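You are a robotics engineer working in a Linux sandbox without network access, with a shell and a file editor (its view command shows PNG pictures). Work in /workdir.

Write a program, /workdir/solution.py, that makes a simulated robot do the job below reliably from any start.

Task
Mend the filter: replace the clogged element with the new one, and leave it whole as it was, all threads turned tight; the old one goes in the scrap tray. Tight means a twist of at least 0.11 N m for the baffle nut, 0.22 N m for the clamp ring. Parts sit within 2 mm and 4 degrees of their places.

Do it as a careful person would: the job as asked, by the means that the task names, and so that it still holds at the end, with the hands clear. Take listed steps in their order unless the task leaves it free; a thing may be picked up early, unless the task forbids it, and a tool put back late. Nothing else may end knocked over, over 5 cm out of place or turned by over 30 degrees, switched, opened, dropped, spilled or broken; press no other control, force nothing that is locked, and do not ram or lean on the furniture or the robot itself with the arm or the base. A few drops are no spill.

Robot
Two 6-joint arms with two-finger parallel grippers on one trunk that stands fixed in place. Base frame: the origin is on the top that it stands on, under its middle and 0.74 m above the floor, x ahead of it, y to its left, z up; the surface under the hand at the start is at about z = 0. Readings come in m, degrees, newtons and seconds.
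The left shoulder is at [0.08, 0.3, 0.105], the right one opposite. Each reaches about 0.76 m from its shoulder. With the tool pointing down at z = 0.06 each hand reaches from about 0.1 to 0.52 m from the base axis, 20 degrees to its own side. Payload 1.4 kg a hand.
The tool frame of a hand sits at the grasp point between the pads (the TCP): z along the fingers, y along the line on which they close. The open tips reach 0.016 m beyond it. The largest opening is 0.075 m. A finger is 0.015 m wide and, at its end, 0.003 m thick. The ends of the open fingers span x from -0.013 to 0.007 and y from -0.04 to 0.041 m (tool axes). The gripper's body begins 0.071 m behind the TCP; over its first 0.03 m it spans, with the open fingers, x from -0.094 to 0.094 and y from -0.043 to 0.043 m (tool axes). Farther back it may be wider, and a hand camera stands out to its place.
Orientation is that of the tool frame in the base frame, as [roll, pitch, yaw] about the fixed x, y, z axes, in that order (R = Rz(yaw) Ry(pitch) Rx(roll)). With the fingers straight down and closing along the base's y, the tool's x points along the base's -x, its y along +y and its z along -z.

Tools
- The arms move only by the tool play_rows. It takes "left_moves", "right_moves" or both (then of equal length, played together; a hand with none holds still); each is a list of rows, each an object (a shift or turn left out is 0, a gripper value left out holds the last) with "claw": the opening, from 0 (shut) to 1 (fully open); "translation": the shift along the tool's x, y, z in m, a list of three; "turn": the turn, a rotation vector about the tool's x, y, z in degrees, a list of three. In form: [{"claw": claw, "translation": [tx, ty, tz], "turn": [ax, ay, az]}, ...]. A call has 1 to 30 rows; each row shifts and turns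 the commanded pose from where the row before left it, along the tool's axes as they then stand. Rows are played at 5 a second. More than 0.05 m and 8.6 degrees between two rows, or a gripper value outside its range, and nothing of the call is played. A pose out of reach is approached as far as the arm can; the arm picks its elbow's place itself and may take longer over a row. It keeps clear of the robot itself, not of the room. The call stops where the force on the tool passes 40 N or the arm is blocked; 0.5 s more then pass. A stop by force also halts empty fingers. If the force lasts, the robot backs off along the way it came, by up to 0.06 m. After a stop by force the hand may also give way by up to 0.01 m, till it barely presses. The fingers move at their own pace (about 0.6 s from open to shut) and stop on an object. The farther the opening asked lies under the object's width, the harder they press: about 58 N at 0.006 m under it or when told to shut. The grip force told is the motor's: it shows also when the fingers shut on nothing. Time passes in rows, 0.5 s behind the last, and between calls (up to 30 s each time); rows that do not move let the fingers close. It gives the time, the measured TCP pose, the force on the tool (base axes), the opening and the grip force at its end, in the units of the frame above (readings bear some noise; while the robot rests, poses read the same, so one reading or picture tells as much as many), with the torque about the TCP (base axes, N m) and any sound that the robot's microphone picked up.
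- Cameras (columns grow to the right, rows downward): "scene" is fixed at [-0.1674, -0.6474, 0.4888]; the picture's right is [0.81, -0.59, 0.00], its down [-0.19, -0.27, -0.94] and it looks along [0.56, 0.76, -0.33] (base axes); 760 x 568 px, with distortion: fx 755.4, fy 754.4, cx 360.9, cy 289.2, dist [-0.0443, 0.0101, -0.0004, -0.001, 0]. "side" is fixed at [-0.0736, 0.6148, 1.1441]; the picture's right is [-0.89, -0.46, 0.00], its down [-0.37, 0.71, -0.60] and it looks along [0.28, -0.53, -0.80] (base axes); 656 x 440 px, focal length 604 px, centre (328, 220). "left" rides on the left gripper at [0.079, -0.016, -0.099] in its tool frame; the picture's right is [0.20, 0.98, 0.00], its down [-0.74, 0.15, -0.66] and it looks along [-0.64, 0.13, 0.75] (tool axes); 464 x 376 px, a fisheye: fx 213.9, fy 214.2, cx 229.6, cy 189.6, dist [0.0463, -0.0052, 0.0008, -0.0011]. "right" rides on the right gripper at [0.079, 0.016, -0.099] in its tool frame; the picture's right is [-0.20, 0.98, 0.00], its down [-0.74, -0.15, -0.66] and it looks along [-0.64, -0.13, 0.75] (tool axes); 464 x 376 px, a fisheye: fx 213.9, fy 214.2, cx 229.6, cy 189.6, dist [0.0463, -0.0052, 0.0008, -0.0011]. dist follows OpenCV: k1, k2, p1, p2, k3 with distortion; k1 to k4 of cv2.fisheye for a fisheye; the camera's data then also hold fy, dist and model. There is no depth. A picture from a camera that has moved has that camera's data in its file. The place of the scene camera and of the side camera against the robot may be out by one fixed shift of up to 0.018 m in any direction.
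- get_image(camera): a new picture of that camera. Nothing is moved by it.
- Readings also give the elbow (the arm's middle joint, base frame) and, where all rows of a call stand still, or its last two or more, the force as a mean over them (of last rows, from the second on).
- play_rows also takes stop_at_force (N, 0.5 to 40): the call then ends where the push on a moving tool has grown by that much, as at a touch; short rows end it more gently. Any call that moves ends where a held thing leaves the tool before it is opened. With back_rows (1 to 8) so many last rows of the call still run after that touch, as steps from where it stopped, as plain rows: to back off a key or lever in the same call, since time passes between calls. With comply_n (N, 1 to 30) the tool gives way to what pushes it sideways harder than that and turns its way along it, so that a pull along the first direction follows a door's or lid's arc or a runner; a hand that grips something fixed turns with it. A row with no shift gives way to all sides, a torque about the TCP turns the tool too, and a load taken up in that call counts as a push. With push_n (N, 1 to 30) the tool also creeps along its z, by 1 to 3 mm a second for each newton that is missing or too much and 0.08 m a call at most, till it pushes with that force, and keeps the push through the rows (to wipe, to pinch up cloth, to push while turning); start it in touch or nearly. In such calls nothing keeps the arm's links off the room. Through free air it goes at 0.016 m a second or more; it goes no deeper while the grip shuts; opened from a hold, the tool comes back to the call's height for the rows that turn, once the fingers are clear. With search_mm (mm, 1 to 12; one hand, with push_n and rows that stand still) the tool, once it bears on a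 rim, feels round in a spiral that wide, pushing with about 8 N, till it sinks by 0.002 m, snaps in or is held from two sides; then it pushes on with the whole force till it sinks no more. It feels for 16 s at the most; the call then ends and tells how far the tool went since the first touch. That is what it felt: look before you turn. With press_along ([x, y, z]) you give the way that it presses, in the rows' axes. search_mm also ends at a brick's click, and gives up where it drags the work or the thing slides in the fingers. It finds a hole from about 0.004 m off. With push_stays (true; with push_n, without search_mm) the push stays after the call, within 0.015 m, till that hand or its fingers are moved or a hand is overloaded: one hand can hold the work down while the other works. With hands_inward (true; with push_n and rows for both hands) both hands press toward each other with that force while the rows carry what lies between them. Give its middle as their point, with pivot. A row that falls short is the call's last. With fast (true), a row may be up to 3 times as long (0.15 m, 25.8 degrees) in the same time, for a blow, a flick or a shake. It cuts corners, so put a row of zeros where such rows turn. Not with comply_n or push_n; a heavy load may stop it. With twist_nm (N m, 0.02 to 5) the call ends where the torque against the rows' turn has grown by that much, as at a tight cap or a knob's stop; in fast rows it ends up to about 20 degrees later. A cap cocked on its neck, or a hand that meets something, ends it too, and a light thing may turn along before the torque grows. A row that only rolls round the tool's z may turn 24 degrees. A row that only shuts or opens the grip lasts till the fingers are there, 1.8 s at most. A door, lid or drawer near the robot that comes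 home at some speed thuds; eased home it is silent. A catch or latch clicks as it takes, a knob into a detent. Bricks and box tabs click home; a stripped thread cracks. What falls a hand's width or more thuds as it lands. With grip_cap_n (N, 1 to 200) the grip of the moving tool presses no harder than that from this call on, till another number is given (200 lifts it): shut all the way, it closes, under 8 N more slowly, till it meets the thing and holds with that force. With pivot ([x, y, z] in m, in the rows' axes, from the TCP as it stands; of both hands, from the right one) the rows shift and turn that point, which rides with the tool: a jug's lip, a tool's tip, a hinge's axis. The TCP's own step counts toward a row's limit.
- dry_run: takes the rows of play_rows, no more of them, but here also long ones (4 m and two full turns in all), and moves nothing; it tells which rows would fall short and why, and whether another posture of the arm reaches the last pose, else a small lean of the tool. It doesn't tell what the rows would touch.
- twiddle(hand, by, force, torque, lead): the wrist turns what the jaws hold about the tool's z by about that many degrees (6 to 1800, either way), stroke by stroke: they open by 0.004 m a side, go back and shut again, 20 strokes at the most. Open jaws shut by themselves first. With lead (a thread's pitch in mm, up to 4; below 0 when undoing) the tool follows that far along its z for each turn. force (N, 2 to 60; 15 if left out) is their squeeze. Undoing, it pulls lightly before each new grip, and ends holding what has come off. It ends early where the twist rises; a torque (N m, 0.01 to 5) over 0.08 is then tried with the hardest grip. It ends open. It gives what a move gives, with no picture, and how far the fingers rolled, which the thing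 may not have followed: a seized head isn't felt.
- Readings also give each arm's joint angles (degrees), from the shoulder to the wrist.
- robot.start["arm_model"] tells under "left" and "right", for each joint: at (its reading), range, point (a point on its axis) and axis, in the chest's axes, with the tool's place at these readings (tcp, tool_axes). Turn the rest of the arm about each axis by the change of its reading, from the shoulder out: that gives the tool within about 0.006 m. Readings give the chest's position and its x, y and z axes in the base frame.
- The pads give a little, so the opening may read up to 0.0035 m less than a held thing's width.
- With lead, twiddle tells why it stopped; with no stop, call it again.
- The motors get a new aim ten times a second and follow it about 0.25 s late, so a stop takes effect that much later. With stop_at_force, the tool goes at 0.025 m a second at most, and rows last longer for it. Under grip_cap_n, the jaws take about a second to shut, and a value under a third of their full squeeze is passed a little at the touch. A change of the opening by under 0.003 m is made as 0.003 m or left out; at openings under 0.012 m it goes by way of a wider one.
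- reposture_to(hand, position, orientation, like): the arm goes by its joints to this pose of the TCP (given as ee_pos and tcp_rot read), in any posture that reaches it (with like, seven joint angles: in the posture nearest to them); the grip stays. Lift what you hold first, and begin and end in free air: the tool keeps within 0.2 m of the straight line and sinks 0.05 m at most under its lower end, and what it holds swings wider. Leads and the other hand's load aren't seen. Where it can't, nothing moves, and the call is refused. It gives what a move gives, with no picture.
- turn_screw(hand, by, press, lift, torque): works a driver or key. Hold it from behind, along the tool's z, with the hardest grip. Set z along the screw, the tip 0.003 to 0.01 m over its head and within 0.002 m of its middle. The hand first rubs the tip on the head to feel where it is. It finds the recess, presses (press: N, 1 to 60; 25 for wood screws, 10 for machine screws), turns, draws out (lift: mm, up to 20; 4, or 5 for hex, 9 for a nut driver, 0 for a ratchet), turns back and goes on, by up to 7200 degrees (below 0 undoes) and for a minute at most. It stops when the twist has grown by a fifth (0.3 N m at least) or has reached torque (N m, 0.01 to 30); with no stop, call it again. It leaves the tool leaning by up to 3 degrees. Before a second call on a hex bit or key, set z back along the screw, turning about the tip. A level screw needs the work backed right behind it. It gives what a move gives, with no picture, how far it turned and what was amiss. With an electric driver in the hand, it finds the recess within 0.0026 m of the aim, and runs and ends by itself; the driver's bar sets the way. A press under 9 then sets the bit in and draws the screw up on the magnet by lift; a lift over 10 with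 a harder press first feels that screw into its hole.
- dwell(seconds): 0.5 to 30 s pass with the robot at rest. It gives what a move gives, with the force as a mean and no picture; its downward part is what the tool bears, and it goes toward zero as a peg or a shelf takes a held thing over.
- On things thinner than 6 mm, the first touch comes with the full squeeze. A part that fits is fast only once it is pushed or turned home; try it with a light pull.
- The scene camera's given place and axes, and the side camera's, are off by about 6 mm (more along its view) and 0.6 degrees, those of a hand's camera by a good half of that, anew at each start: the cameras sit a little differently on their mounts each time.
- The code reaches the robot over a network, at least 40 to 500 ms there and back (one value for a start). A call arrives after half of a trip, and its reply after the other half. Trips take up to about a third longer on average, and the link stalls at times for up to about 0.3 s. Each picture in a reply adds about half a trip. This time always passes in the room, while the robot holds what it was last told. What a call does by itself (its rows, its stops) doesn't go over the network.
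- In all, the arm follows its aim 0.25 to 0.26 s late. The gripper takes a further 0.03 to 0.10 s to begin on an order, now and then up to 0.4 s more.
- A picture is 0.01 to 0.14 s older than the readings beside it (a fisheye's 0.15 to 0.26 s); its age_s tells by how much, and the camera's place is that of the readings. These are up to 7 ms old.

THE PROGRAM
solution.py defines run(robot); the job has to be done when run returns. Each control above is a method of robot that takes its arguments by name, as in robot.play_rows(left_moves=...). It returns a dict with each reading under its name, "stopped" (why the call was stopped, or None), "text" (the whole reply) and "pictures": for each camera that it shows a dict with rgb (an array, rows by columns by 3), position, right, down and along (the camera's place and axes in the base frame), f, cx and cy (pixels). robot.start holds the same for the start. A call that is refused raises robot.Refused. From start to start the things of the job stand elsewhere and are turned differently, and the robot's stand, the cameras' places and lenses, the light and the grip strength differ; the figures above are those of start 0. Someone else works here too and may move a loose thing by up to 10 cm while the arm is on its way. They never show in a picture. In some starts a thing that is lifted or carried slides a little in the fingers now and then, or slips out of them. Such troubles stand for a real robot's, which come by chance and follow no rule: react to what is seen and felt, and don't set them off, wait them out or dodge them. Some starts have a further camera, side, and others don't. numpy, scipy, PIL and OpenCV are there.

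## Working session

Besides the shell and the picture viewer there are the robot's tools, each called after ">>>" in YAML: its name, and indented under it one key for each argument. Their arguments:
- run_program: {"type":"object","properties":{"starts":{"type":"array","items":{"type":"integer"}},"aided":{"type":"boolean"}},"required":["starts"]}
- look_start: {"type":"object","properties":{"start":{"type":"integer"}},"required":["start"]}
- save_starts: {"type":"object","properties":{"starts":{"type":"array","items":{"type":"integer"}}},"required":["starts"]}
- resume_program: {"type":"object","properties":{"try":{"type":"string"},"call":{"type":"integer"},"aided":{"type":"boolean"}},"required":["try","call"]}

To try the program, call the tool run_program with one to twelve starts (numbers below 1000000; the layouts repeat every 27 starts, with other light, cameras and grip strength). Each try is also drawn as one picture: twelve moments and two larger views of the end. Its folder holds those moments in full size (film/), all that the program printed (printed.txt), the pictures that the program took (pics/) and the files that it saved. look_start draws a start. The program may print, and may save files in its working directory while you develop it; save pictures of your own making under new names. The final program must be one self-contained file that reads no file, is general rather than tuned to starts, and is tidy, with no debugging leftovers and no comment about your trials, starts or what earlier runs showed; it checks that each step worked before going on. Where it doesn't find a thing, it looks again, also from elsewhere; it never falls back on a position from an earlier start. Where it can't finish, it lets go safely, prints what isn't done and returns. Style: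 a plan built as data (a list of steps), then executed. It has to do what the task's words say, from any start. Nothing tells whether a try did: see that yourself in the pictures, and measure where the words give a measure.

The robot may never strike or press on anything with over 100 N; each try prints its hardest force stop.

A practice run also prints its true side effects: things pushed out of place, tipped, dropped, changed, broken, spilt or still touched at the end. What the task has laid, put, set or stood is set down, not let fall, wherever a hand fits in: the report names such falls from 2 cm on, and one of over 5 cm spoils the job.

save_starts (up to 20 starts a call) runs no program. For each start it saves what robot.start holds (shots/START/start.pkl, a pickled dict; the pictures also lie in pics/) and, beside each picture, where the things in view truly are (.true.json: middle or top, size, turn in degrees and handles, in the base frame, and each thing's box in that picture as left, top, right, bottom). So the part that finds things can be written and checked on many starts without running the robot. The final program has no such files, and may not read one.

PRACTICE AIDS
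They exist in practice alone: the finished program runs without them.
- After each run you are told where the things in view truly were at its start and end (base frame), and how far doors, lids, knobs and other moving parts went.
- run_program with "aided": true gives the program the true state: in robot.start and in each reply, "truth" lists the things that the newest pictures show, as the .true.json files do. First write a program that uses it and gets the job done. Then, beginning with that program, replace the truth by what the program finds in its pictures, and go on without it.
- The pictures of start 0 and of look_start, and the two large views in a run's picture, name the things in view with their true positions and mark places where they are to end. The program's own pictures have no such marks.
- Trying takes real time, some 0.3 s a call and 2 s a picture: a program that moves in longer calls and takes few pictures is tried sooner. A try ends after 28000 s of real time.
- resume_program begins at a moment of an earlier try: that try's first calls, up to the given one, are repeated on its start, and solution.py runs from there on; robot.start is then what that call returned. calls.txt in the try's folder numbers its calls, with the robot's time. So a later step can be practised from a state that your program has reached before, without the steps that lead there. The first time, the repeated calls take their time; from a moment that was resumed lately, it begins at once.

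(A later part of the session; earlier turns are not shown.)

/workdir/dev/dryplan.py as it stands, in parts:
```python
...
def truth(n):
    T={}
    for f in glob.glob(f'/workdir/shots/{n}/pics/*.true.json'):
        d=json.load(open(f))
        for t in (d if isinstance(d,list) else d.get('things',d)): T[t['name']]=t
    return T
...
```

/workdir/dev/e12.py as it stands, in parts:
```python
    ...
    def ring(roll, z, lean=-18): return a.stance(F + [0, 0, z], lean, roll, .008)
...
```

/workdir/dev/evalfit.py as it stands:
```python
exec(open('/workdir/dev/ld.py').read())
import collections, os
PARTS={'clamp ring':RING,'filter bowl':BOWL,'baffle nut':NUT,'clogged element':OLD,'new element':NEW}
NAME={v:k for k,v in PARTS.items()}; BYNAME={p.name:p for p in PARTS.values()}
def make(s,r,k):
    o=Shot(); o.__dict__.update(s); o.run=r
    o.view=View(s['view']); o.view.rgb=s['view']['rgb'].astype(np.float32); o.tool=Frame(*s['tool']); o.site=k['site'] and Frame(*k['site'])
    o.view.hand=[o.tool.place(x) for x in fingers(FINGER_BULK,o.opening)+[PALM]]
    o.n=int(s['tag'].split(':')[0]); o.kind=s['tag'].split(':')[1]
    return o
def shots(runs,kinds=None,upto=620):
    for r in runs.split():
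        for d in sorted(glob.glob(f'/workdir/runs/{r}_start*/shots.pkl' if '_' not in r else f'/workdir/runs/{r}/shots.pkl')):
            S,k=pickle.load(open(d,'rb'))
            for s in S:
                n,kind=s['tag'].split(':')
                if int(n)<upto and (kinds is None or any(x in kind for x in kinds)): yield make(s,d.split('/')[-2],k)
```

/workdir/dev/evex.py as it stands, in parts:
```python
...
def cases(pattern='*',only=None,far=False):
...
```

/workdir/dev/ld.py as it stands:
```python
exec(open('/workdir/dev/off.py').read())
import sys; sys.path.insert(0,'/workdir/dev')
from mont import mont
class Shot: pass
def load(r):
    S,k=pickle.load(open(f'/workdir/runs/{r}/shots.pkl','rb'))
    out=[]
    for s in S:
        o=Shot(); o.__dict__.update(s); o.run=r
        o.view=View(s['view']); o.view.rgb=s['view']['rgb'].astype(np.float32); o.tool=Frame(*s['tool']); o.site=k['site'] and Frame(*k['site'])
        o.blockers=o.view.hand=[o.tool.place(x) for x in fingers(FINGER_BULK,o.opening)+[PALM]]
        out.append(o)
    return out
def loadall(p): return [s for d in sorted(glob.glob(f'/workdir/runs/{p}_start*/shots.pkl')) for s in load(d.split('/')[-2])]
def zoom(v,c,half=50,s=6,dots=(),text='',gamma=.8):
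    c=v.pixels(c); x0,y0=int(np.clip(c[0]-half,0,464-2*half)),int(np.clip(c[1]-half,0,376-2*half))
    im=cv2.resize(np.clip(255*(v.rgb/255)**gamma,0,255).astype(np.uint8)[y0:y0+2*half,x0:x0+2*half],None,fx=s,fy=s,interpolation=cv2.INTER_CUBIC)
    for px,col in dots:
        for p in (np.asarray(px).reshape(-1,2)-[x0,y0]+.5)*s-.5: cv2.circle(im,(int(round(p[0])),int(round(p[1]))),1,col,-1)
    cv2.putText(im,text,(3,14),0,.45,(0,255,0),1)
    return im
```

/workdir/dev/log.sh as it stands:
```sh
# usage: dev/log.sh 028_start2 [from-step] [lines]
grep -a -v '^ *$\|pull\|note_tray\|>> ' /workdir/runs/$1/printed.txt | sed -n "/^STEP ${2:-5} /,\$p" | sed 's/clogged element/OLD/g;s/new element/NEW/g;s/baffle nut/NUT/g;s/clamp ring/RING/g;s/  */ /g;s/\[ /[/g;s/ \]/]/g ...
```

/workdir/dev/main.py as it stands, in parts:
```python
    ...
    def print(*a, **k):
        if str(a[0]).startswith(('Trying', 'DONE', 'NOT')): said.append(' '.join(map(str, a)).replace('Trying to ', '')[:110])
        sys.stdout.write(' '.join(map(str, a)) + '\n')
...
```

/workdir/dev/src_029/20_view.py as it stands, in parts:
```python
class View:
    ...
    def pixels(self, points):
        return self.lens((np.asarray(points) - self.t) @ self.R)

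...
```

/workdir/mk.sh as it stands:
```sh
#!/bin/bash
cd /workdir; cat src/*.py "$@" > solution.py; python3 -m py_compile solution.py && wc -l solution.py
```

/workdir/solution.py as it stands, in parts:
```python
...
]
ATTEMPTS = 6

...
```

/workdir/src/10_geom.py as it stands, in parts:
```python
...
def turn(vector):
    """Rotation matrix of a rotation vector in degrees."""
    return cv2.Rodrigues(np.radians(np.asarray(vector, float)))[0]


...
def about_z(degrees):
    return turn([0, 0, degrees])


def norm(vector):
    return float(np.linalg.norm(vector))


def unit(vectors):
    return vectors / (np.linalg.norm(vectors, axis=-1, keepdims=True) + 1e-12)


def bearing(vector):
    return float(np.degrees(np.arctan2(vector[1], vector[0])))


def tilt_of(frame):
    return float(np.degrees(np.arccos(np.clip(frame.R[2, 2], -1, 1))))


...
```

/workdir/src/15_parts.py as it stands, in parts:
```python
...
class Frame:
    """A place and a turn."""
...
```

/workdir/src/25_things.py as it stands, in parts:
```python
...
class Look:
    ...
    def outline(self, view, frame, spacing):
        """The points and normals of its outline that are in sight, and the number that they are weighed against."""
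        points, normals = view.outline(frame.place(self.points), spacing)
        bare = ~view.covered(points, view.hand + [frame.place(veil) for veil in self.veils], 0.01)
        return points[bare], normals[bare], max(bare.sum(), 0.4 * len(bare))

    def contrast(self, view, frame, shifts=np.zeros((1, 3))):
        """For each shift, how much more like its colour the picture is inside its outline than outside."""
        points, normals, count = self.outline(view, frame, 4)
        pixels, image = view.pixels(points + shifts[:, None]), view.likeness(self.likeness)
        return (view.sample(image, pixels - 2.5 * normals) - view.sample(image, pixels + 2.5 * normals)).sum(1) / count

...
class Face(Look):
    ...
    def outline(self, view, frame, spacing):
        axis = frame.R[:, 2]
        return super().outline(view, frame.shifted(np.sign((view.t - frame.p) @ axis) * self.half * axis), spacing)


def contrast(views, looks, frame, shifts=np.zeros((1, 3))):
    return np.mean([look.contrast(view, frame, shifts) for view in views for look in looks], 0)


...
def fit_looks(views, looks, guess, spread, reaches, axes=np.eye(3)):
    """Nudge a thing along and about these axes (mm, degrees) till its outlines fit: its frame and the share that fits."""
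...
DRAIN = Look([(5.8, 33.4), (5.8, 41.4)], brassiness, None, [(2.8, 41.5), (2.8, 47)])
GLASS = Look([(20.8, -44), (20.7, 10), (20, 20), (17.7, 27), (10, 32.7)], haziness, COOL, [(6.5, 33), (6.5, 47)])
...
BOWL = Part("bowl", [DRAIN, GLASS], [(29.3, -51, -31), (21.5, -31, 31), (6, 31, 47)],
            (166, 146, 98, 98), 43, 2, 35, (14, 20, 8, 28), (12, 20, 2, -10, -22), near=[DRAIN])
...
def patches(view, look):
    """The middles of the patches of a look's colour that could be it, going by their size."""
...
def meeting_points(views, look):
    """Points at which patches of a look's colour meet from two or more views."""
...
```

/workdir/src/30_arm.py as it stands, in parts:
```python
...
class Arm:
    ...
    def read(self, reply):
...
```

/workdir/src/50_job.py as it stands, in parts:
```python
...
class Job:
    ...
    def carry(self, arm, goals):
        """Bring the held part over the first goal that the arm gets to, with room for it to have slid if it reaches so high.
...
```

```bash
cd /workdir && sed -n '319,332p' runs/032_start9/log.txt | cut -c1-170; grep -a "tighten.*->" runs/032_start*/printed.txt | cut -c1-220
```

```text
480 t=1007.1 l orbit<enter n=30 p=[0.1574, 0.0963, 0.1093] o=0.0504 g=0.0 f=[0.7, -1.6, 0.6] tq=[-0.03, -0.02, 0.01]  
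481 t=1008.1 l orbit<enter n=2 p=[0.1575, 0.0963, 0.1091] o=0.0504 g=0.0 f=[0.1, -0.7, 0.0] tq=[-0.07, -0.02, 0.01]  
484 t=1010.9 l line<settle n=4 p=[0.1565, 0.0953, 0.1089] o=0.0504 g=0.1 f=[1.8, -1.2, 0.9] tq=[0.0, 0.04, -0.06]  
485 t=1012.4 l line<settle n=4 p=[0.1555, 0.0967, 0.1088] o=0.0504 g=0.1 f=[1.3, -0.5, 0.4] tq=[-0.06, 0.0, -0.03]  
486 t=1014.0 l grip<tighten n=1 p=[0.1558, 0.0964, 0.1087] o=0.0311 g=24.2 f=[0.9, -0.9, 0.0] tq=[0.02, 0.07, 0.01]  
487 t=1015.2 l orbit<stroke n=3 p=[0.1558, 0.0953, 0.1086] o=0.0311 g=24.5 f=[-0.5, 0.4, 0.4] tq=[0.1, 0.03, 0.37]  
488 t=1017.0 l orbit<stroke n=3 p=[0.1567, 0.0957, 0.1085] o=0.0307 g=26.7 f=[1.0, 2.6, -0.3] tq=[0.08, 0.06, 0.24]  
489 t=1018.3 l orbit<stroke n=3 p=[0.1574, 0.0961, 0.1085] o=0.0304 g=25.9 f=[-1.7, 1.8, 0.0] tq=[0.19, 0.01, 0.46]  
490 t=1019.5 l orbit<stroke n=3 p=[0.1578, 0.0962, 0.1084] o=0.0304 g=25.0 f=[0.3, 1.1, 0.1] tq=[0.11, 0.06, 0.59]  
491 t=1020.5 l tighten<perform n=1 p=[0.1568, 0.0948, 0.1093] o=0.0514 g=0.1 f=[0.2, 1.1, 1.5] tq=[0.02, -0.01, 0.06]  
493 t=1022.9 l line<tighten n=5 p=[0.1571, 0.095, 0.1214] o=0.0514 g=0.0 f=[-0.3, -0.2, -1.9] tq=[0.02, -0.02, 0.03]  
496 t=1025.7 l try_travel<approach n=1 p=[0.1567, 0.0948, 0.1224] o=0.0634 g=0.1 f=[0.2, -0.1, -1.1] tq=[0.0, -0.04, 0.0]  
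498 t=1031.9 l go<_dropping_go n=27 p=[0.2894, 0.1881, 0.1241] o=0.0634 g=0.1 f=[0.3, -0.6, 0.7] tq=[0.04, 0.04, 0.04]  
502 t=1037.3 l line<pick n=16 p=[0.2887, 0.1899, 0.0485] o=0.0634 g=0.1 f=[-0.4, 0.8, 1.4] tq=[0.0, 0.05, -0.02]  
```

```bash
cd /workdir
cat dev/mkex.py dev/evex.py; ls ex* dev/*.pkl 2>/dev/null | head; timeout 500 python3 dev/evex.py '*' BOWL | tail -20
```

```text
# collects groups of examine shots into one small pickle per run: dev/ex/RUN.pkl
exec(open('/workdir/dev/evalfit.py').read())
os.makedirs('/workdir/dev/ex',exist_ok=True)
for d in sorted(sum((glob.glob(f'/workdir/runs/{r}_start*/shots.pkl') for r in sys.argv[1:]),[])):
    S,k=pickle.load(open(d,'rb')); groups=[]; last=-9
    for i,s in enumerate(S):
        if s['tag'].split(':')[1].split('<')[0] in ('examine','look_round') and s.get('truth'):
            if i!=last+1 or len(groups[-1])>=3: groups.append([])
            groups[-1].append(s); last=i
    if groups: pickle.dump((groups,k),open('/workdir/dev/ex/'+d.split('/')[-2]+'.pkl','wb')); print(d.split('/')[-2],len(groups),end='; ')
exec(open('/workdir/dev/evalfit.py').read())
import time
def cases(pattern='*',only=None,far=False):
    for f in sorted(glob.glob(f'/workdir/dev/ex/{pattern}.pkl')):
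        G,k=pickle.load(open(f,'rb')); run=f.split('/')[-1][:-4]
        for g in G:
            g=[make(s,run,k) for s in g]
            if len(g)<2: continue
            mid=np.mean([s.tool.p for s in g],0)
            for name,part in PARTS.items():
                t=next((s.truth[name] for s in g if s.truth.get(name)),None)
                if only and part not in only: continue
                there=t is not None and norm((t[0]-mid)[:2])<.14 and norm((t[0]-g[0].site.p)[:2])>.01
                if there or far: yield run,g,part,t,there
def allowed_for(g,part):
    site=g[0].site
    solids=solids_on(site,HEAD+LEAFLET_STAND)+solids_on(Frame([0.08,0,0]),TRUNK_FOOT)
    for name,other in PARTS.items():
        t=next((s.truth[name] for s in g if s.truth.get(name)),None)
        if other not in companions(part) and t is not None and t[1]<15 and other is not RING: solids+=solids_on(Frame(t[0]),other.shapes)
    return solids
if __name__=='__main__' and len(sys.argv)>1:
    tally=collections.Counter(); T0=time.time()
    for run,g,part,t,there in cases(sys.argv[1],[globals()[x] for x in sys.argv[2:]],True):
        views=[s.view for s in g]; t0=time.time()
        f,m=find_pose(views,part,allowed_for(g,part)); f=f if m>SURE else None
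        if not there:
            bad=f is not None and (t is None or norm(f.p-t[0])>.02) and norm(f.p-g[0].tool.p)<.35
            tally[part.name,'false' if bad else 'quiet']+=1
            if bad: print(run,g[0].n,part.name,'FALSE',(f.p*1e3).round(),round(tilt_of(f)),'site',(g[0].site.local(f.p)*1e3).round())
            continue
        tt=min(t[1],180-t[1]) if part in(OLD,NEW) else t[1]; ft=f and tilt_of(f); ft=f and (min(ft,180-ft) if part in(OLD,NEW) else ft)
        ok=f is not None and norm(f.p-t[0])<.009 and abs(ft-tt)<14
        tally[part.name,'ok' if ok else 'none' if f is None else 'wrong']+=1
        if not ok: print(run,g[0].n,part.name,(t[0]*1e3).round(),t[1],'->',f and ((f.p-t[0])*1e3).round(),f and round(ft),'%.2f %.1fs'%(m,time.time()-t0))
    print(' '.join(f'{a[:3]}:{b}={n}' for (a,b),n in sorted(tally.items())),'%.0fs'%(time.time()-T0))
```

```bash
cd /workdir && sed -i '$ s/.*/RESUME, LAST, DROPS, SPIN = None, 4, {3: 0}, 2/' dev/main.py && ./mk.sh dev/dbg.py dev/main.py && sed -i 's/^ATTEMPTS = 6/ATTEMPTS = 3/' solution.py
```

```text
2062 solution.py
```

>>> run_program:
  starts: [0,2,4,6,8,11,14,19]
  aided: true

```text
start 0: the program ran to its end; ended at 945 s after 567 calls; force stops 0; side effects: none; picture: runs/033_start0/film.png
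truly, at the start (base frame, m): new element middle [0.388, -0.193, 0.018], turned 177.0 degrees; filter bowl middle [0.26, -0.05, 0.098], turned -90.0 degrees; baffle nut middle [0.26, -0.05, 0.098], turned -90.0 degrees; clamp ring middle [0.26, -0.05, 0.057], turned -90.0 degrees; clogged element middle [0.26, -0.05, 0.072], turned -90.0 degrees; scrap top [0.177, 0.148, 0.004], turned -95.0 degrees; scrap tray middle [0.177, 0.148, 0.015], turned -95.0 degrees; filter leaflet middle [0.589, -0.05, 0.234], turned -90.0 degrees
truly, at the end (base frame, m): new element middle [0.388, -0.193, 0.018], turned 177.0 degrees; filter bowl middle [0.119, 0.058, 0.027], turned 61.0 degrees; baffle nut middle [0.26, -0.05, 0.098], turned -90.0 degrees; clamp ring middle [0.126, 0.058, 0.031], turned 36.0 degrees; clogged element middle [0.26, -0.05, 0.072], turned -90.0 degrees; scrap top [0.177, 0.149, 0.004], turned -95.0 degrees; scrap tray middle [0.177, 0.149, 0.015], turned -95.0 degrees
                                                                                                                                                                                                                                                                                                                                                                                                                                                                                                                                                                                                                                                                                                                                                                                                                                                                                                                                                                                                                                                                                                                                                                                                                                                                                                                                                                                                                                             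                                                                                                                                                                                                                                                                                                                                                                                                                                                                                                                                                                                                                                                                                                                                                                                                                                                                                                                          >> set the bowl and the ring aside: the bowl is nowhere to be seen. / set the bowl and the ring aside: the bowl is nowhere to be seen. / NOT DONE set the bowl and the ring aside / NOT DONE set the bowl and the ring aside

start 2: the program ran to its end; ended at 919 s after 570 calls; force stops 0; side effects: none; picture: runs/033_start2/film.png
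truly, at the start (base frame, m): new element middle [0.128, 0.024, 0.018], turned -143.0 degrees; filter bowl middle [0.26, 0.0, 0.098], turned -90.0 degrees; baffle nut middle [0.26, 0.0, 0.098], turned -90.0 degrees; clamp ring middle [0.26, 0.0, 0.057], turned -90.0 degrees; clogged element middle [0.26, 0.0, 0.072], turned -90.0 degrees; scrap top [0.241, 0.21, 0.004], turned -63.0 degrees; scrap tray middle [0.241, 0.21, 0.015], turned -63.0 degrees; filter leaflet middle [0.589, 0.0, 0.234], turned -90.0 degrees
truly, at the end (base frame, m): new element middle [0.128, 0.024, 0.018], turned -143.0 degrees; filter bowl middle [0.324, -0.064, 0.035], turned -173.0 degrees; baffle nut middle [0.26, 0.0, 0.098], turned -90.0 degrees; clamp ring middle [0.319, -0.075, 0.016], turned 136.0 degrees; clogged element middle [0.26, 0.0, 0.072], turned -90.0 degrees; scrap top [0.241, 0.21, 0.004], turned -63.0 degrees; scrap tray middle [0.241, 0.21, 0.015], turned -63.0 degrees
                                                                                                                                                                                                                                                                                                                                                                                                                                                                                                                                                                                                                                                                                                                                                                                                                                                                                                                                                                                                                                                                                                                                                                                                                                                                                                                                                                                                                                                          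                                                                                                                                                                                                                                                                                                                                                                                                                                                                                                                                                                                                                                                                                                                                                                                                                                                                                                             >> set the bowl and the ring aside: the bowl is nowhere to be seen. / set the bowl and the ring aside: the bowl is nowhere to be seen. / NOT DONE set the bowl and the ring aside / NOT DONE set the bowl and the ring aside

start 4: the program ran to its end; ended at 918 s after 568 calls; force stops 0; side effects: none; picture: runs/033_start4/film.png
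truly, at the start (base frame, m): new element middle [0.375, 0.122, 0.018], turned 174.0 degrees; filter bowl middle [0.26, 0.05, 0.098], turned -90.0 degrees; baffle nut middle [0.26, 0.05, 0.098], turned -90.0 degrees; clamp ring middle [0.26, 0.05, 0.057], turned -90.0 degrees; clogged element middle [0.26, 0.05, 0.072], turned -90.0 degrees; scrap top [0.311, 0.309, 0.004], turned -101.0 degrees; scrap tray middle [0.311, 0.309, 0.015], turned -101.0 degrees; filter leaflet middle [0.589, 0.05, 0.234], turned -90.0 degrees
truly, at the end (base frame, m): new element middle [0.375, 0.122, 0.018], turned 174.0 degrees; filter bowl middle [0.129, 0.144, 0.036], turned 129.0 degrees; baffle nut middle [0.26, 0.05, 0.098], turned -90.0 degrees; clamp ring middle [0.129, 0.156, 0.01], turned 73.0 degrees; clogged element middle [0.26, 0.05, 0.072], turned -90.0 degrees; scrap top [0.311, 0.309, 0.004], turned -101.0 degrees; scrap tray middle [0.311, 0.309, 0.015], turned -101.0 degrees
                                                                                                                                                                                                                                                                                                                                                                                                                                                                                                                                                                                                                                                                                                                                                                                                                                                                                                                                                                                                                                                                                                                                                                                                                                                                                                                                                                                                                                                  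                                                                                                                                                                                                                                                                                                                                                                                                                                                                                                                                                                                                                                                                                                                                                                                                                                                                                                                     >> set the bowl and the ring aside: the bowl is nowhere to be seen. / set the bowl and the ring aside: the bowl is nowhere to be seen. / NOT DONE set the bowl and the ring aside / NOT DONE set the bowl and the ring aside

start 6: the program ran to its end; ended at 947 s after 552 calls; force stops 0; side effects: none; picture: runs/033_start6/film.png
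truly, at the start (base frame, m): new element middle [0.329, -0.084, 0.018], turned 112.0 degrees; filter bowl middle [0.21, -0.05, 0.098], turned -90.0 degrees; baffle nut middle [0.21, -0.05, 0.098], turned -90.0 degrees; clamp ring middle [0.21, -0.05, 0.057], turned -90.0 degrees; clogged element middle [0.21, -0.05, 0.072], turned -90.0 degrees; scrap top [0.198, 0.204, 0.004], turned -108.0 degrees; filter leaflet middle [0.547, -0.048, 0.234], turned -89.0 degrees; scrap tray middle [0.198, 0.204, 0.015], turned -108.0 degrees
truly, at the end (base frame, m): new element middle [0.329, -0.084, 0.018], turned 112.0 degrees; filter bowl middle [0.212, -0.246, 0.026], turned -106.0 degrees; baffle nut middle [0.21, -0.05, 0.098], turned -90.0 degrees; clamp ring middle [0.225, -0.252, 0.03], turned -111.0 degrees; clogged element middle [0.21, -0.05, 0.072], turned -90.0 degrees; scrap top [0.198, 0.204, 0.004], turned -108.0 degrees; scrap tray middle [0.198, 0.204, 0.015], turned -108.0 degrees
                                                                                                                                                                                                                                                                                                                                                                                                                                                                                                                                                                                                                                                                                                                                                                                                                                                                                                                                                                                                                                                                                                                                                                                                                                                                                                                                                                                                                                   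                                                                                                                                                                                                                                                                                                                                                                                                                                                                                                                                                                                                                                                                                                                                                                                                                                                                                                                                    >> set the bowl and the ring aside: the bowl is nowhere to be seen. / set the bowl and the ring aside: the bowl is nowhere to be seen. / NOT DONE set the bowl and the ring aside / NOT DONE set the bowl and the ring aside

start 8: the program ran to its end; ended at 851 s after 534 calls; force stops 0; side effects: none; picture: runs/033_start8/film.png
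truly, at the start (base frame, m): new element middle [0.283, -0.056, 0.018], turned -105.0 degrees; filter bowl middle [0.21, -0.05, 0.098], turned -90.0 degrees; baffle nut middle [0.21, -0.05, 0.098], turned -90.0 degrees; clamp ring middle [0.21, -0.05, 0.057], turned -90.0 degrees; clogged element middle [0.21, -0.05, 0.072], turned -90.0 degrees; scrap top [0.17, 0.135, 0.004], turned -81.0 degrees; filter leaflet middle [0.544, -0.043, 0.234], turned -90.0 degrees; scrap tray middle [0.17, 0.135, 0.015], turned -81.0 degrees
truly, at the end (base frame, m): new element middle [0.283, -0.056, 0.018], turned -105.0 degrees; filter bowl middle [0.26, -0.275, 0.025], turned 1.0 degrees; baffle nut middle [0.21, -0.05, 0.098], turned -90.0 degrees; clamp ring middle [0.28, -0.262, 0.03], turned -48.0 degrees; clogged element middle [0.21, -0.05, 0.072], turned -90.0 degrees; scrap top [0.17, 0.135, 0.004], turned -81.0 degrees
                                                                                                                                                                                                                                                                                                                                                                                                                                                                                                                                                                                                                                                                                                                                                                                                                                                                                                                                                                                                                                                                                                                                                                                                                                                                                                                                                                                                                                                                                                             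                                                                                                                                                                                                                                                                                                                                                                                                                                                                                                                                                                                                                                                                                                                                                                                                                                                          >> set the bowl and the ring aside: the bowl is nowhere to be seen. / set the bowl and the ring aside: the bowl is nowhere to be seen. / NOT DONE set the bowl and the ring aside / NOT DONE set the bowl and the ring aside

start 11: the program ran to its end; ended at 365 s after 201 calls; force stops 0; side effects: none; picture: runs/033_start11/film.png
truly, at the start (base frame, m): new element middle [0.227, -0.166, 0.018], turned 146.0 degrees; filter bowl middle [0.26, -0.05, 0.098], turned -90.0 degrees; baffle nut middle [0.26, -0.05, 0.098], turned -90.0 degrees; clamp ring middle [0.26, -0.05, 0.057], turned -90.0 degrees; clogged element middle [0.26, -0.05, 0.072], turned -90.0 degrees; scrap top [0.362, 0.213, 0.004], turned -102.0 degrees; scrap tray middle [0.362, 0.213, 0.015], turned -102.0 degrees; filter leaflet middle [0.589, -0.05, 0.234], turned -90.0 degrees
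truly, at the end (base frame, m): new element middle [0.227, -0.166, 0.018], turned 146.0 degrees; filter bowl middle [0.124, 0.021, 0.047], turned -37.0 degrees; baffle nut middle [0.26, -0.05, 0.098], turned -90.0 degrees; clamp ring middle [0.124, 0.022, 0.01], turned -11.0 degrees; clogged element middle [0.26, -0.05, 0.072], turned -90.0 degrees; scrap top [0.362, 0.213, 0.004], turned -102.0 degrees; scrap tray middle [0.362, 0.213, 0.015], turned -102.0 degrees
                                                                                                                                                                                                                                                                                                                                                                                                                                                                                                                                                                                                                                                                                                                                                                                                                                                                                                                                                                                                                                                                                                                                                                                                                                                                                                                                                                                                                                                                                                                                                                                                                                                                                                                                                                                                                                                                                                                                                                                                      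                                                                                                                                                                                                                                                                                                                                                                                                                                                                                                                                                                                  >> DONE 201

start 14: the program ran to its end; ended at 1125 s after 637 calls; force stops 0; side effects: none; picture: runs/033_start14/film.png
truly, at the start (base frame, m): new element middle [0.259, -0.147, 0.018], turned 137.0 degrees; filter bowl middle [0.16, 0.0, 0.098], turned -90.0 degrees; baffle nut middle [0.16, 0.0, 0.098], turned -90.0 degrees; clamp ring middle [0.16, 0.0, 0.057], turned -90.0 degrees; clogged element middle [0.16, 0.0, 0.072], turned -90.0 degrees; scrap top [0.257, 0.254, 0.004], turned -115.0 degrees; scrap tray middle [0.257, 0.254, 0.015], turned -115.0 degrees; filter leaflet middle [0.481, -0.001, 0.234], turned -91.0 degrees
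truly, at the end (base frame, m): new element middle [0.259, -0.147, 0.018], turned 137.0 degrees; filter bowl middle [0.226, -0.333, 0.025], turned -27.0 degrees; baffle nut middle [0.16, 0.0, 0.098], turned -90.0 degrees; clamp ring middle [0.24, -0.33, 0.03], turned -63.0 degrees; clogged element middle [0.16, 0.0, 0.072], turned -90.0 degrees; scrap top [0.257, 0.254, 0.004], turned -115.0 degrees; scrap tray middle [0.257, 0.254, 0.015], turned -115.0 degrees
                                                                                                                                                                                                                                                                                                                                                                                                                                                                                                                                                                                                                                                                                                                                                                                                                                                                                                                                                                                                                                                                                                                                                                                                                                                                                                                                                                                                                                                                                                                                                                                                                                                                                                                                                                                                                                                                                                                                                                                                          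                                                                                                                                                                                                                                                                                                                                                             >> set the bowl and the ring aside: the bowl is nowhere to be seen. / set the bowl and the ring aside: the bowl is nowhere to be seen. / NOT DONE set the bowl and the ring aside / NOT DONE set the bowl and the ring aside

start 19: the program ran to its end; ended at 814 s after 520 calls; force stops 0; side effects: none; picture: runs/033_start19/film.png
truly, at the start (base frame, m): new element middle [0.188, -0.082, 0.018], turned -81.0 degrees; filter bowl middle [0.26, 0.0, 0.098], turned -90.0 degrees; baffle nut middle [0.26, 0.0, 0.098], turned -90.0 degrees; clamp ring middle [0.26, 0.0, 0.057], turned -90.0 degrees; clogged element middle [0.26, 0.0, 0.072], turned -90.0 degrees; scrap top [0.324, 0.229, 0.004], turned -98.0 degrees; scrap tray middle [0.324, 0.229, 0.015], turned -98.0 degrees; filter leaflet middle [0.589, 0.0, 0.234], turned -90.0 degrees
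truly, at the end (base frame, m): new element middle [0.188, -0.082, 0.018], turned -81.0 degrees; filter bowl middle [0.268, 0.023, 0.131], turned -92.0 degrees; baffle nut middle [0.26, 0.0, 0.098], turned -90.0 degrees; clamp ring middle [0.261, 0.002, 0.097], turned -69.0 degrees; clogged element middle [0.26, 0.0, 0.072], turned -90.0 degrees; scrap top [0.324, 0.229, 0.004], turned -98.0 degrees; scrap tray middle [0.324, 0.229, 0.015], turned -98.0 degrees
                                                                                                                                                                                                                                                                                                                                                                                                                                                                                                                                                                                                                                                                                                                                                                                                                                                                                                                                                                                                                                                                                                                                                                                                                                                                                                                                                                                                                                                                                                                                                                                                                                                                                                                                                                                                                                                                                                                                                                                                           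                                                                                                                                                                                                                                                                                                                                                >> set the bowl and the ring aside: the clamp ring is nowhere to be seen. / set the bowl and the ring aside: the clamp ring is nowhere to be seen. / NOT DONE set the bowl and the ring aside / NOT DONE set the bowl and the ring aside
```

```bash
cd /workdir; for s in 0 2 4 6 8 11 14 19; do echo "== $s"; bash dev/log.sh 033_start$s 3 7 | tail -n +2 | cut -c1-150; done; python3 dev/mkex.py 033; cat dev/evalfit.py | head -50; cat dev/seeex.py
```

```text
== 0
 [153] approach bowl [255.8 -25.4 98.] . -> (right [255.8 -25.4 100.] tilt 166@51 .) for tilt 0 lean 14 w 43 q [53. 5. 86. 70. 87. 1.]
 [161] !! None {'heard': 'thud, thud'} o 0.075
 TEST DROP at [-138.67 23.16 167.53] share 0.66
!! test drop of the bowl.
 [193] examine -> True [117. -3.] RING [126.8 90.2 31.1] tilt 63@-2 err [-0.82 0.78 0.13] true tilt 114 share 1.72
 [206] examine -> False [127. 90.] bowl None true [120.63 89.82 27.] true tilt 109 share 0.30
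== 2
 [167] approach bowl [251.4 -11.7 98.] . -> (right [251.4 -11.7 100.] tilt 166@53 .) for tilt 0 lean 14 w 43 q [56. 18. 71. 76. 90. 0.]
 TEST DROP at [14.5 -80.81 209.97] share 0.24
!! test drop of the bowl.
 [205] examine -> True [266. -92.] RING [307.3 -90. 17.2] err [0.82 -0.32 1.15] true tilt 167 share 1.56
 [218] examine -> False [307. -90.] bowl None true [312.01 -78.99 35.] true tilt 135 share 0.30 nofix
 [364] examine -> False [62. 9.] bowl None true [312.01 -78.99 35.] true tilt 135 share 0.30 nofix
== 4
 [141] approach bowl [272.1 68.7 98.] . -> (left [272.1 68.7 100.] tilt 166@-54 .) for tilt 0 lean 14 w 43 q [51. 8. 84. 73. 89. 3.]
 [154] !! None {'heard': 'thud'} o 0.0749
 TEST DROP at [-137.67 10.09 157.36] share 0.71
!! test drop of the bowl.
 [169] examine -> False [134. 80.] RING None true [146.78 181.44 10.] true tilt 180 share 0.00
 [207] examine -> True [146. 184.] RING [145. 182.8 20.] err [-1.74 1.36 9.97] true tilt 180 share 1.89
== 6
 [139] approach bowl [199.2 -74.2 98.] . -> (right [199.2 -74.2 100.] tilt 166@61 .) for tilt 0 lean 14 w 43 q [58. 3. 90. 75. 90. -3.]
 [148] !! None {'heard': 'thud'} o 0.0744
 TEST DROP at [97.75 -212.66 155.3] share 0.80
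!! test drop of the bowl.
 [176] examine -> True [298. -287.] RING [225.8 -278.1 32.6] tilt 62@-26 err [1.06 -2.94 2.61] true tilt 116 share 1.59 nofix
 [188] examine -> False [226. -278.] bowl None true [211.41 -269.82 26.] true tilt 104 share 0.30 nofix
== 8
 [145] approach bowl [206.1 -47.3 98.] . -> (right [206.1 -47.3 100.] tilt 166@57 .) for tilt 0 lean 14 w 43 q [60. 1. 92. 72. 90. 1.]
 [157] !! None {'heard': 'thud'} o 0.0748
 TEST DROP at [91.1 -193.61 155.56] share 0.78
!! test drop of the bowl.
 [172] examine -> True [298. -241.] RING [265.3 -263.5 31.4] tilt 95@-147 err [0.4 -0.81 1.45] true tilt 94 share 1.79 nofix
 [185] examine -> False [265. -263.] bowl None true [244.25 -274.62 25.] true tilt 102 share 0.30 nofix
== 11
 [137] approach bowl [246.4 -50.6 98.] . -> (right [246.4 -50.6 100.] tilt 166@55 .) for tilt 0 lean 14 w 43 q [52. 8. 84. 73. 89. -3.]
 [150] !! None {'heard': 'thud'} o 0.075
 TEST DROP at [-139.87 21.24 202.91] share 0.48
!! test drop of the bowl.
 [165] examine -> True [106. -29.] RING [145.8 -24. 11.] err [-1.09 0.78 0.99] share 2.22
 [178] examine -> True [146. -24.] bowl [146.1 -24.3 47.8] err [-0.85 0.44 0.83] share 2.31
== 14
 [158] approach bowl [139.1 -23.6 98.] . -> (right [139.1 -23.6 100.] tilt 166@69 .) for tilt 0 lean 14 w 43 q [68. 8. 84. 77. 87. -1.]
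 [168] !! None {'heard': 'thud'} o 0.0748
 TEST DROP at [143.66 -325.51 155.3] share 0.84
!! test drop of the bowl.
 [197] examine -> True [284. -350.] RING [219.1 -359.8 33.9] tilt 62@14 err [0.05 -6.2 3.87] true tilt 115 share 1.80 nofix
 [209] examine -> False [219. -360.] bowl None true [205.07 -356.61 25.] true tilt 104 share 0.30 nofix
== 19
 [170] approach bowl [245. -25.5 98.] . -> (right [245. -25.5 100.] tilt 166@61 .) for tilt 0 lean 14 w 43 q [55. 20. 68. 79. 90. -5.]
 TEST DROP at [53.31 -64.22 205.46] share 0.24
!! test drop of the bowl.
 [195] examine -> False [298. -90.] RING None true [245.77 -23.45 97.] true tilt 34 share 0.30
 [284] examine -> False [347. 122.] RING None true [245.77 -23.45 97.] true tilt 34 share 0.00 nofix
!! the RING is nowhere to be seen.
033_start0 9; 033_start11 2; 033_start14 15; 033_start19 4; 033_start2 9; 033_start4 8; 033_start6 9; 033_start8 8; exec(open('/workdir/dev/ld.py').read())
import collections, os
PARTS={'clamp ring':RING,'filter bowl':BOWL,'baffle nut':NUT,'clogged element':OLD,'new element':NEW}
NAME={v:k for k,v in PARTS.items()}; BYNAME={p.name:p for p in PARTS.values()}
def make(s,r,k):
    o=Shot(); o.__dict__.update(s); o.run=r
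    o.view=View(s['view']); o.view.rgb=s['view']['rgb'].astype(np.float32); o.tool=Frame(*s['tool']); o.site=k['site'] and Frame(*k['site'])
    o.view.hand=[o.tool.place(x) for x in fingers(FINGER_BULK,o.opening)+[PALM]]
    o.n=int(s['tag'].split(':')[0]); o.kind=s['tag'].split(':')[1]
    return o
def shots(runs,kinds=None,upto=620):
    for r in runs.split():
        for d in sorted(glob.glob(f'/workdir/runs/{r}_start*/shots.pkl' if '_' not in r else f'/workdir/runs/{r}/shots.pkl')):
            S,k=pickle.load(open(d,'rb'))
            for s in S:
                n,kind=s['tag'].split(':')
                if int(n)<upto and (kinds is None or any(x in kind for x in kinds)): yield make(s,d.split('/')[-2],k)
import sys; A=sys.argv[1:]; sys.argv=sys.argv[:1]
exec(open('/workdir/dev/evex.py').read())
T=[]
for a in A:
    r,n,name=a.split(':'); r=r.replace('_','_start')
    for run,g,part,t,there in cases(r,[globals()[name]],True):
        if g[0].n!=int(n): continue
        f=find_pose([s.view for s in g],part,allowed_for(g,part))[0]
        c=t[0] if there else f.p
        for s in g:
            if not in_sight([s.view],c,[]): continue
            dots=[(s.view.pixels(l.outline(s.view,f,5)[0]),(255,0,255)) for l in part.looks] if f else []
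            T.append(zoom(s.view,c,35 if part is not BOWL else 70,3 if part is not BOWL else 1.5,dots,f'{run[9:]}:{s.n} '+(f't{tilt_of(f):.0f}' if f else '')))
while len(T)%6: T.append(T[0]*0)
cv2.imwrite('/workdir/v/m.png',np.vstack([np.hstack(T[i:i+6]) for i in range(0,len(T),6)])[...,::-1])
```

```bash
cd /workdir && cat > /tmp/s.py <<'E'
import sys; sys.argv=sys.argv[:1]
exec(open('/workdir/dev/evex.py').read())
T=[]
for r in (0,6,8,14,2,4):
    gs=[(run,g,t) for run,g,part,t,there in cases(f'033_start{r}',[BOWL]) if there]
    run,g,t=gs[min(1,len(gs)-1)]
    row=[zoom(s.view,t[0],65,2.6,[],f'{r}:{s.n}') for s in g][:3]
    while len(row)<3: row.append(row[0]*0)
    T.append(np.hstack(row))
cv2.imwrite('/workdir/v/m.png',np.vstack(T[:3])[...,::-1]); cv2.imwrite('/workdir/v/m2.png',np.vstack(T[3:])[...,::-1])
E
python3 /tmp/s.py
```

```text
(no output)
```

View /workdir/v/m.png

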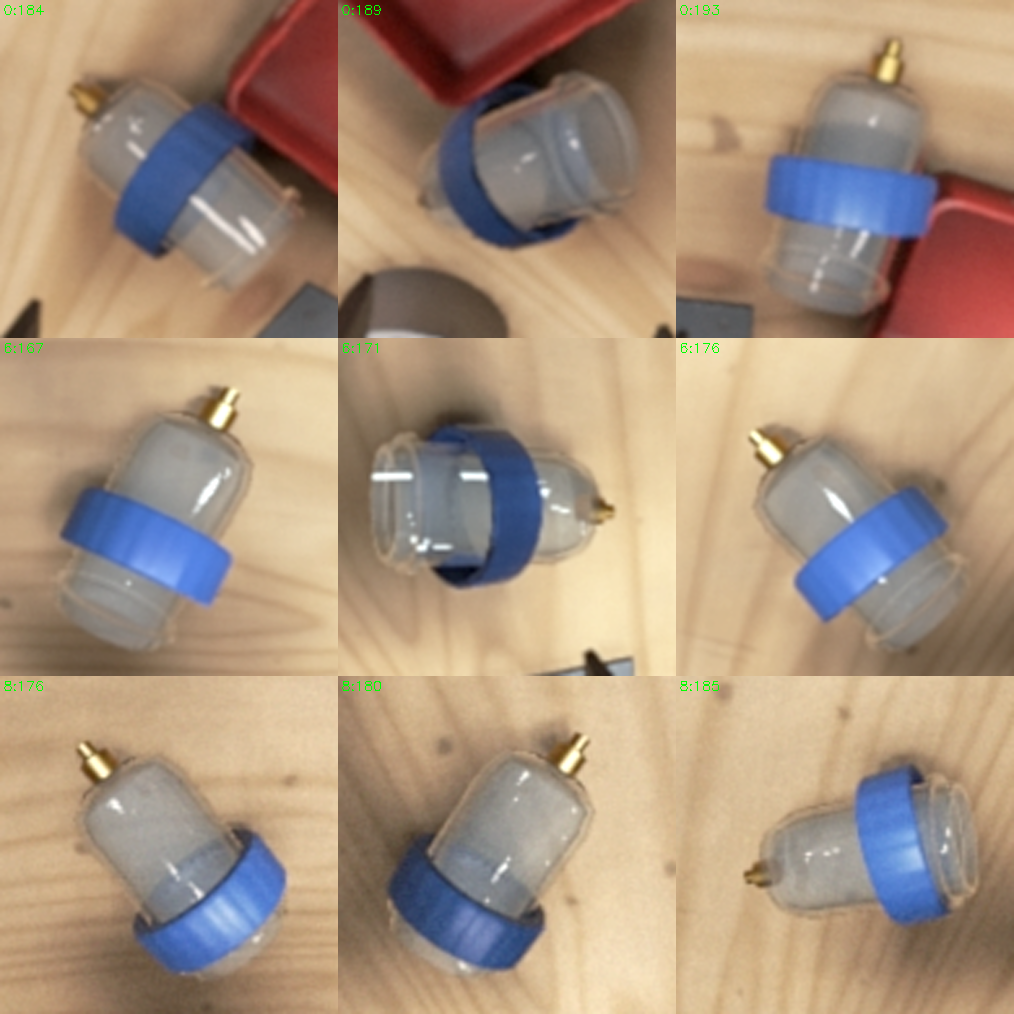

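View /workdir/v/m2.png

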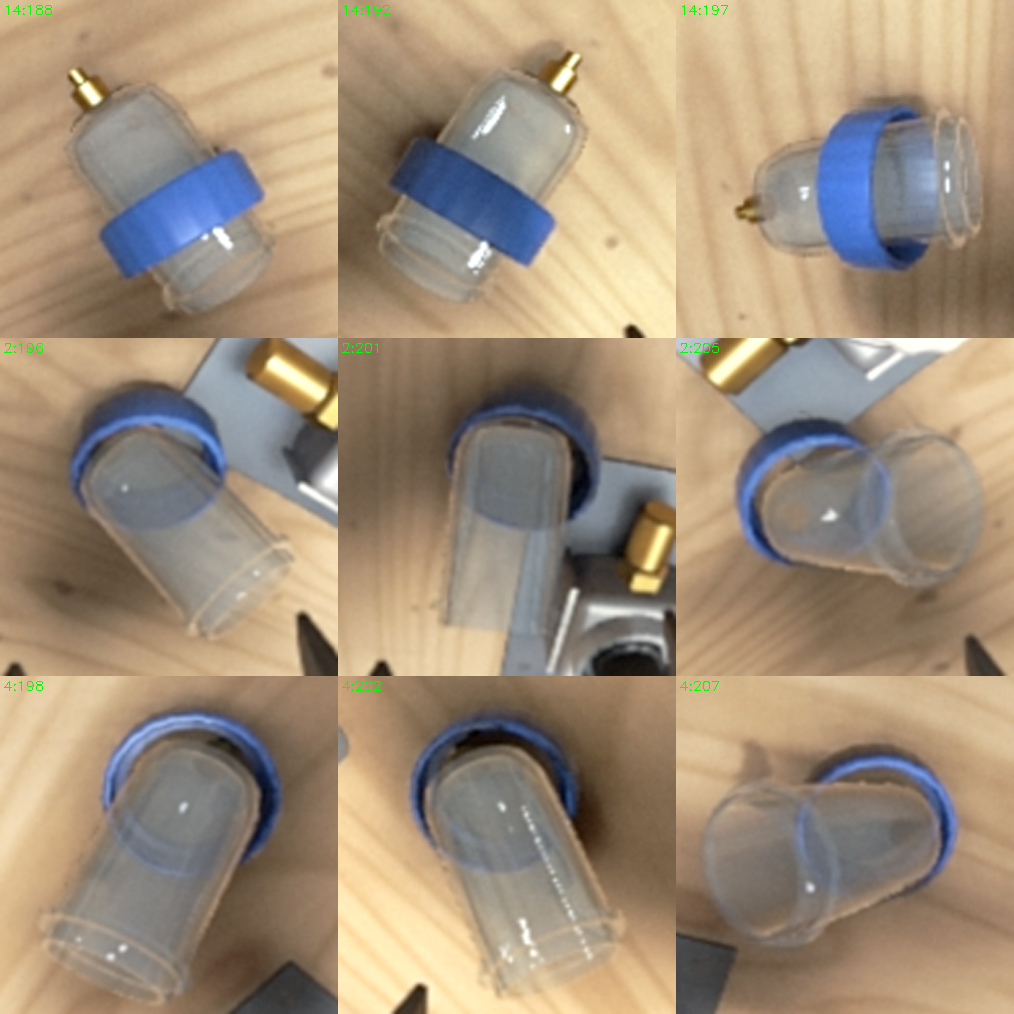

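```bash
cd /workdir && cat > /tmp/s.py <<'E'
import sys; sys.argv=sys.argv[:1]
exec(open('/workdir/dev/evex.py').read())
T=[]
for r in (0,6,8,14,2,4):
    gs=[(run,g,t) for run,g,part,t,there in cases(f'033_start{r}',[BOWL]) if there]
    run,g,t=gs[min(1,len(gs)-1)]
    views=[s.view for s in g]; ring=g[0].truth['clamp ring']
    mp=[p for p in meeting_points(views,DRAIN) if norm(p-t[0])<.06]
    print(r,'patches',[len(patches(v,DRAIN)) for v in views],'meet',[((p-t[0])*1e3).round() for p in mp],t[1:],ring[1:])
    d=unit((t[0]-ring[0])*[1,1,0])*(1 if t[1]<120 else -1)
    best=None
    for yaw in bearing(d)+np.arange(-30,31,5):
        f=Frame(t[0],about_z(yaw)@turn([0,t[1],0]))
        f,sh=fit_looks(views,[GLASS],f,(4,4,4,5,5,5),(4,3,2))
        if best is None or sh>best[1]: best=f,sh
    f,sh=best
    print('   glass fit',((f.p-t[0])*1e3).round(1),round(tilt_of(f)),round(sh,2),'contrast',[[round(contrast([v],[l],f)[0],2) for v in views] for l in (DRAIN,GLASS)])
    row=[zoom(s.view,t[0],65,1.8,[(s.view.pixels(l.outline(s.view,f,5)[0]),(255,0,255)) for l in BOWL.looks],f'{r}:{s.n}') for s in g][:3]
    while len(row)<3: row.append(row[0]*0)
    T.append(np.hstack(row))
cv2.imwrite('/workdir/v/m.png',np.hstack([np.vstack(T[:3]),np.vstack(T[3:])])[...,::-1])
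E
python3 /tmp/s.py
```

```text
0 patches [3, 3, 3] meet [] (109, 61.0) (114, 36.0)
   glass fit [1.6 1.  1.2] 106 0.56 contrast [[np.float64(0.16), np.float64(0.0), np.float64(0.09)], [np.float64(0.36), np.float64(0.27), np.float64(0.52)]]
6 patches [5, 6, 2] meet [] (104, -106.0) (116, -111.0)
   glass fit [ 3.  -2.8  4. ] 106 0.57 contrast [[np.float64(0.18), np.float64(0.0), np.float64(0.03)], [np.float64(0.36), np.float64(0.27), np.float64(0.34)]]
8 patches [8, 6, 3] meet [] (102, 1.0) (94, -48.0)
   glass fit [ 3.2 -0.7  0.1] 98 0.51 contrast [[np.float64(-0.01), np.float64(-0.17), np.float64(0.0)], [np.float64(0.43), np.float64(0.34), np.float64(0.31)]]
14 patches [6, 4, 3] meet [] (104, -27.0) (115, -63.0)
   glass fit [ 3.  -2.9 -0.1] 94 0.47 contrast [[np.float64(-0.11), np.float64(-0.13), np.float64(0.0)], [np.float64(0.3), np.float64(0.27), np.float64(0.18)]]
2 patches [7, 4, 4] meet [] (135, -173.0) (167, 136.0)
   glass fit [-1.1  1.   3. ] 132 0.61 contrast [[np.float64(0.0), np.float64(0.0), np.float64(0.0)], [np.float64(0.33), np.float64(0.22), np.float64(0.25)]]
4 patches [6, 4, 7] meet [] (135, 129.0) (180, 73.0)
   glass fit [ 1.1 -1.6  1.9] 137 0.53 contrast [[np.float64(0.0), np.float64(0.0), np.float64(0.0)], [np.float64(0.34), np.float64(0.25), np.float64(0.31)]]
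```

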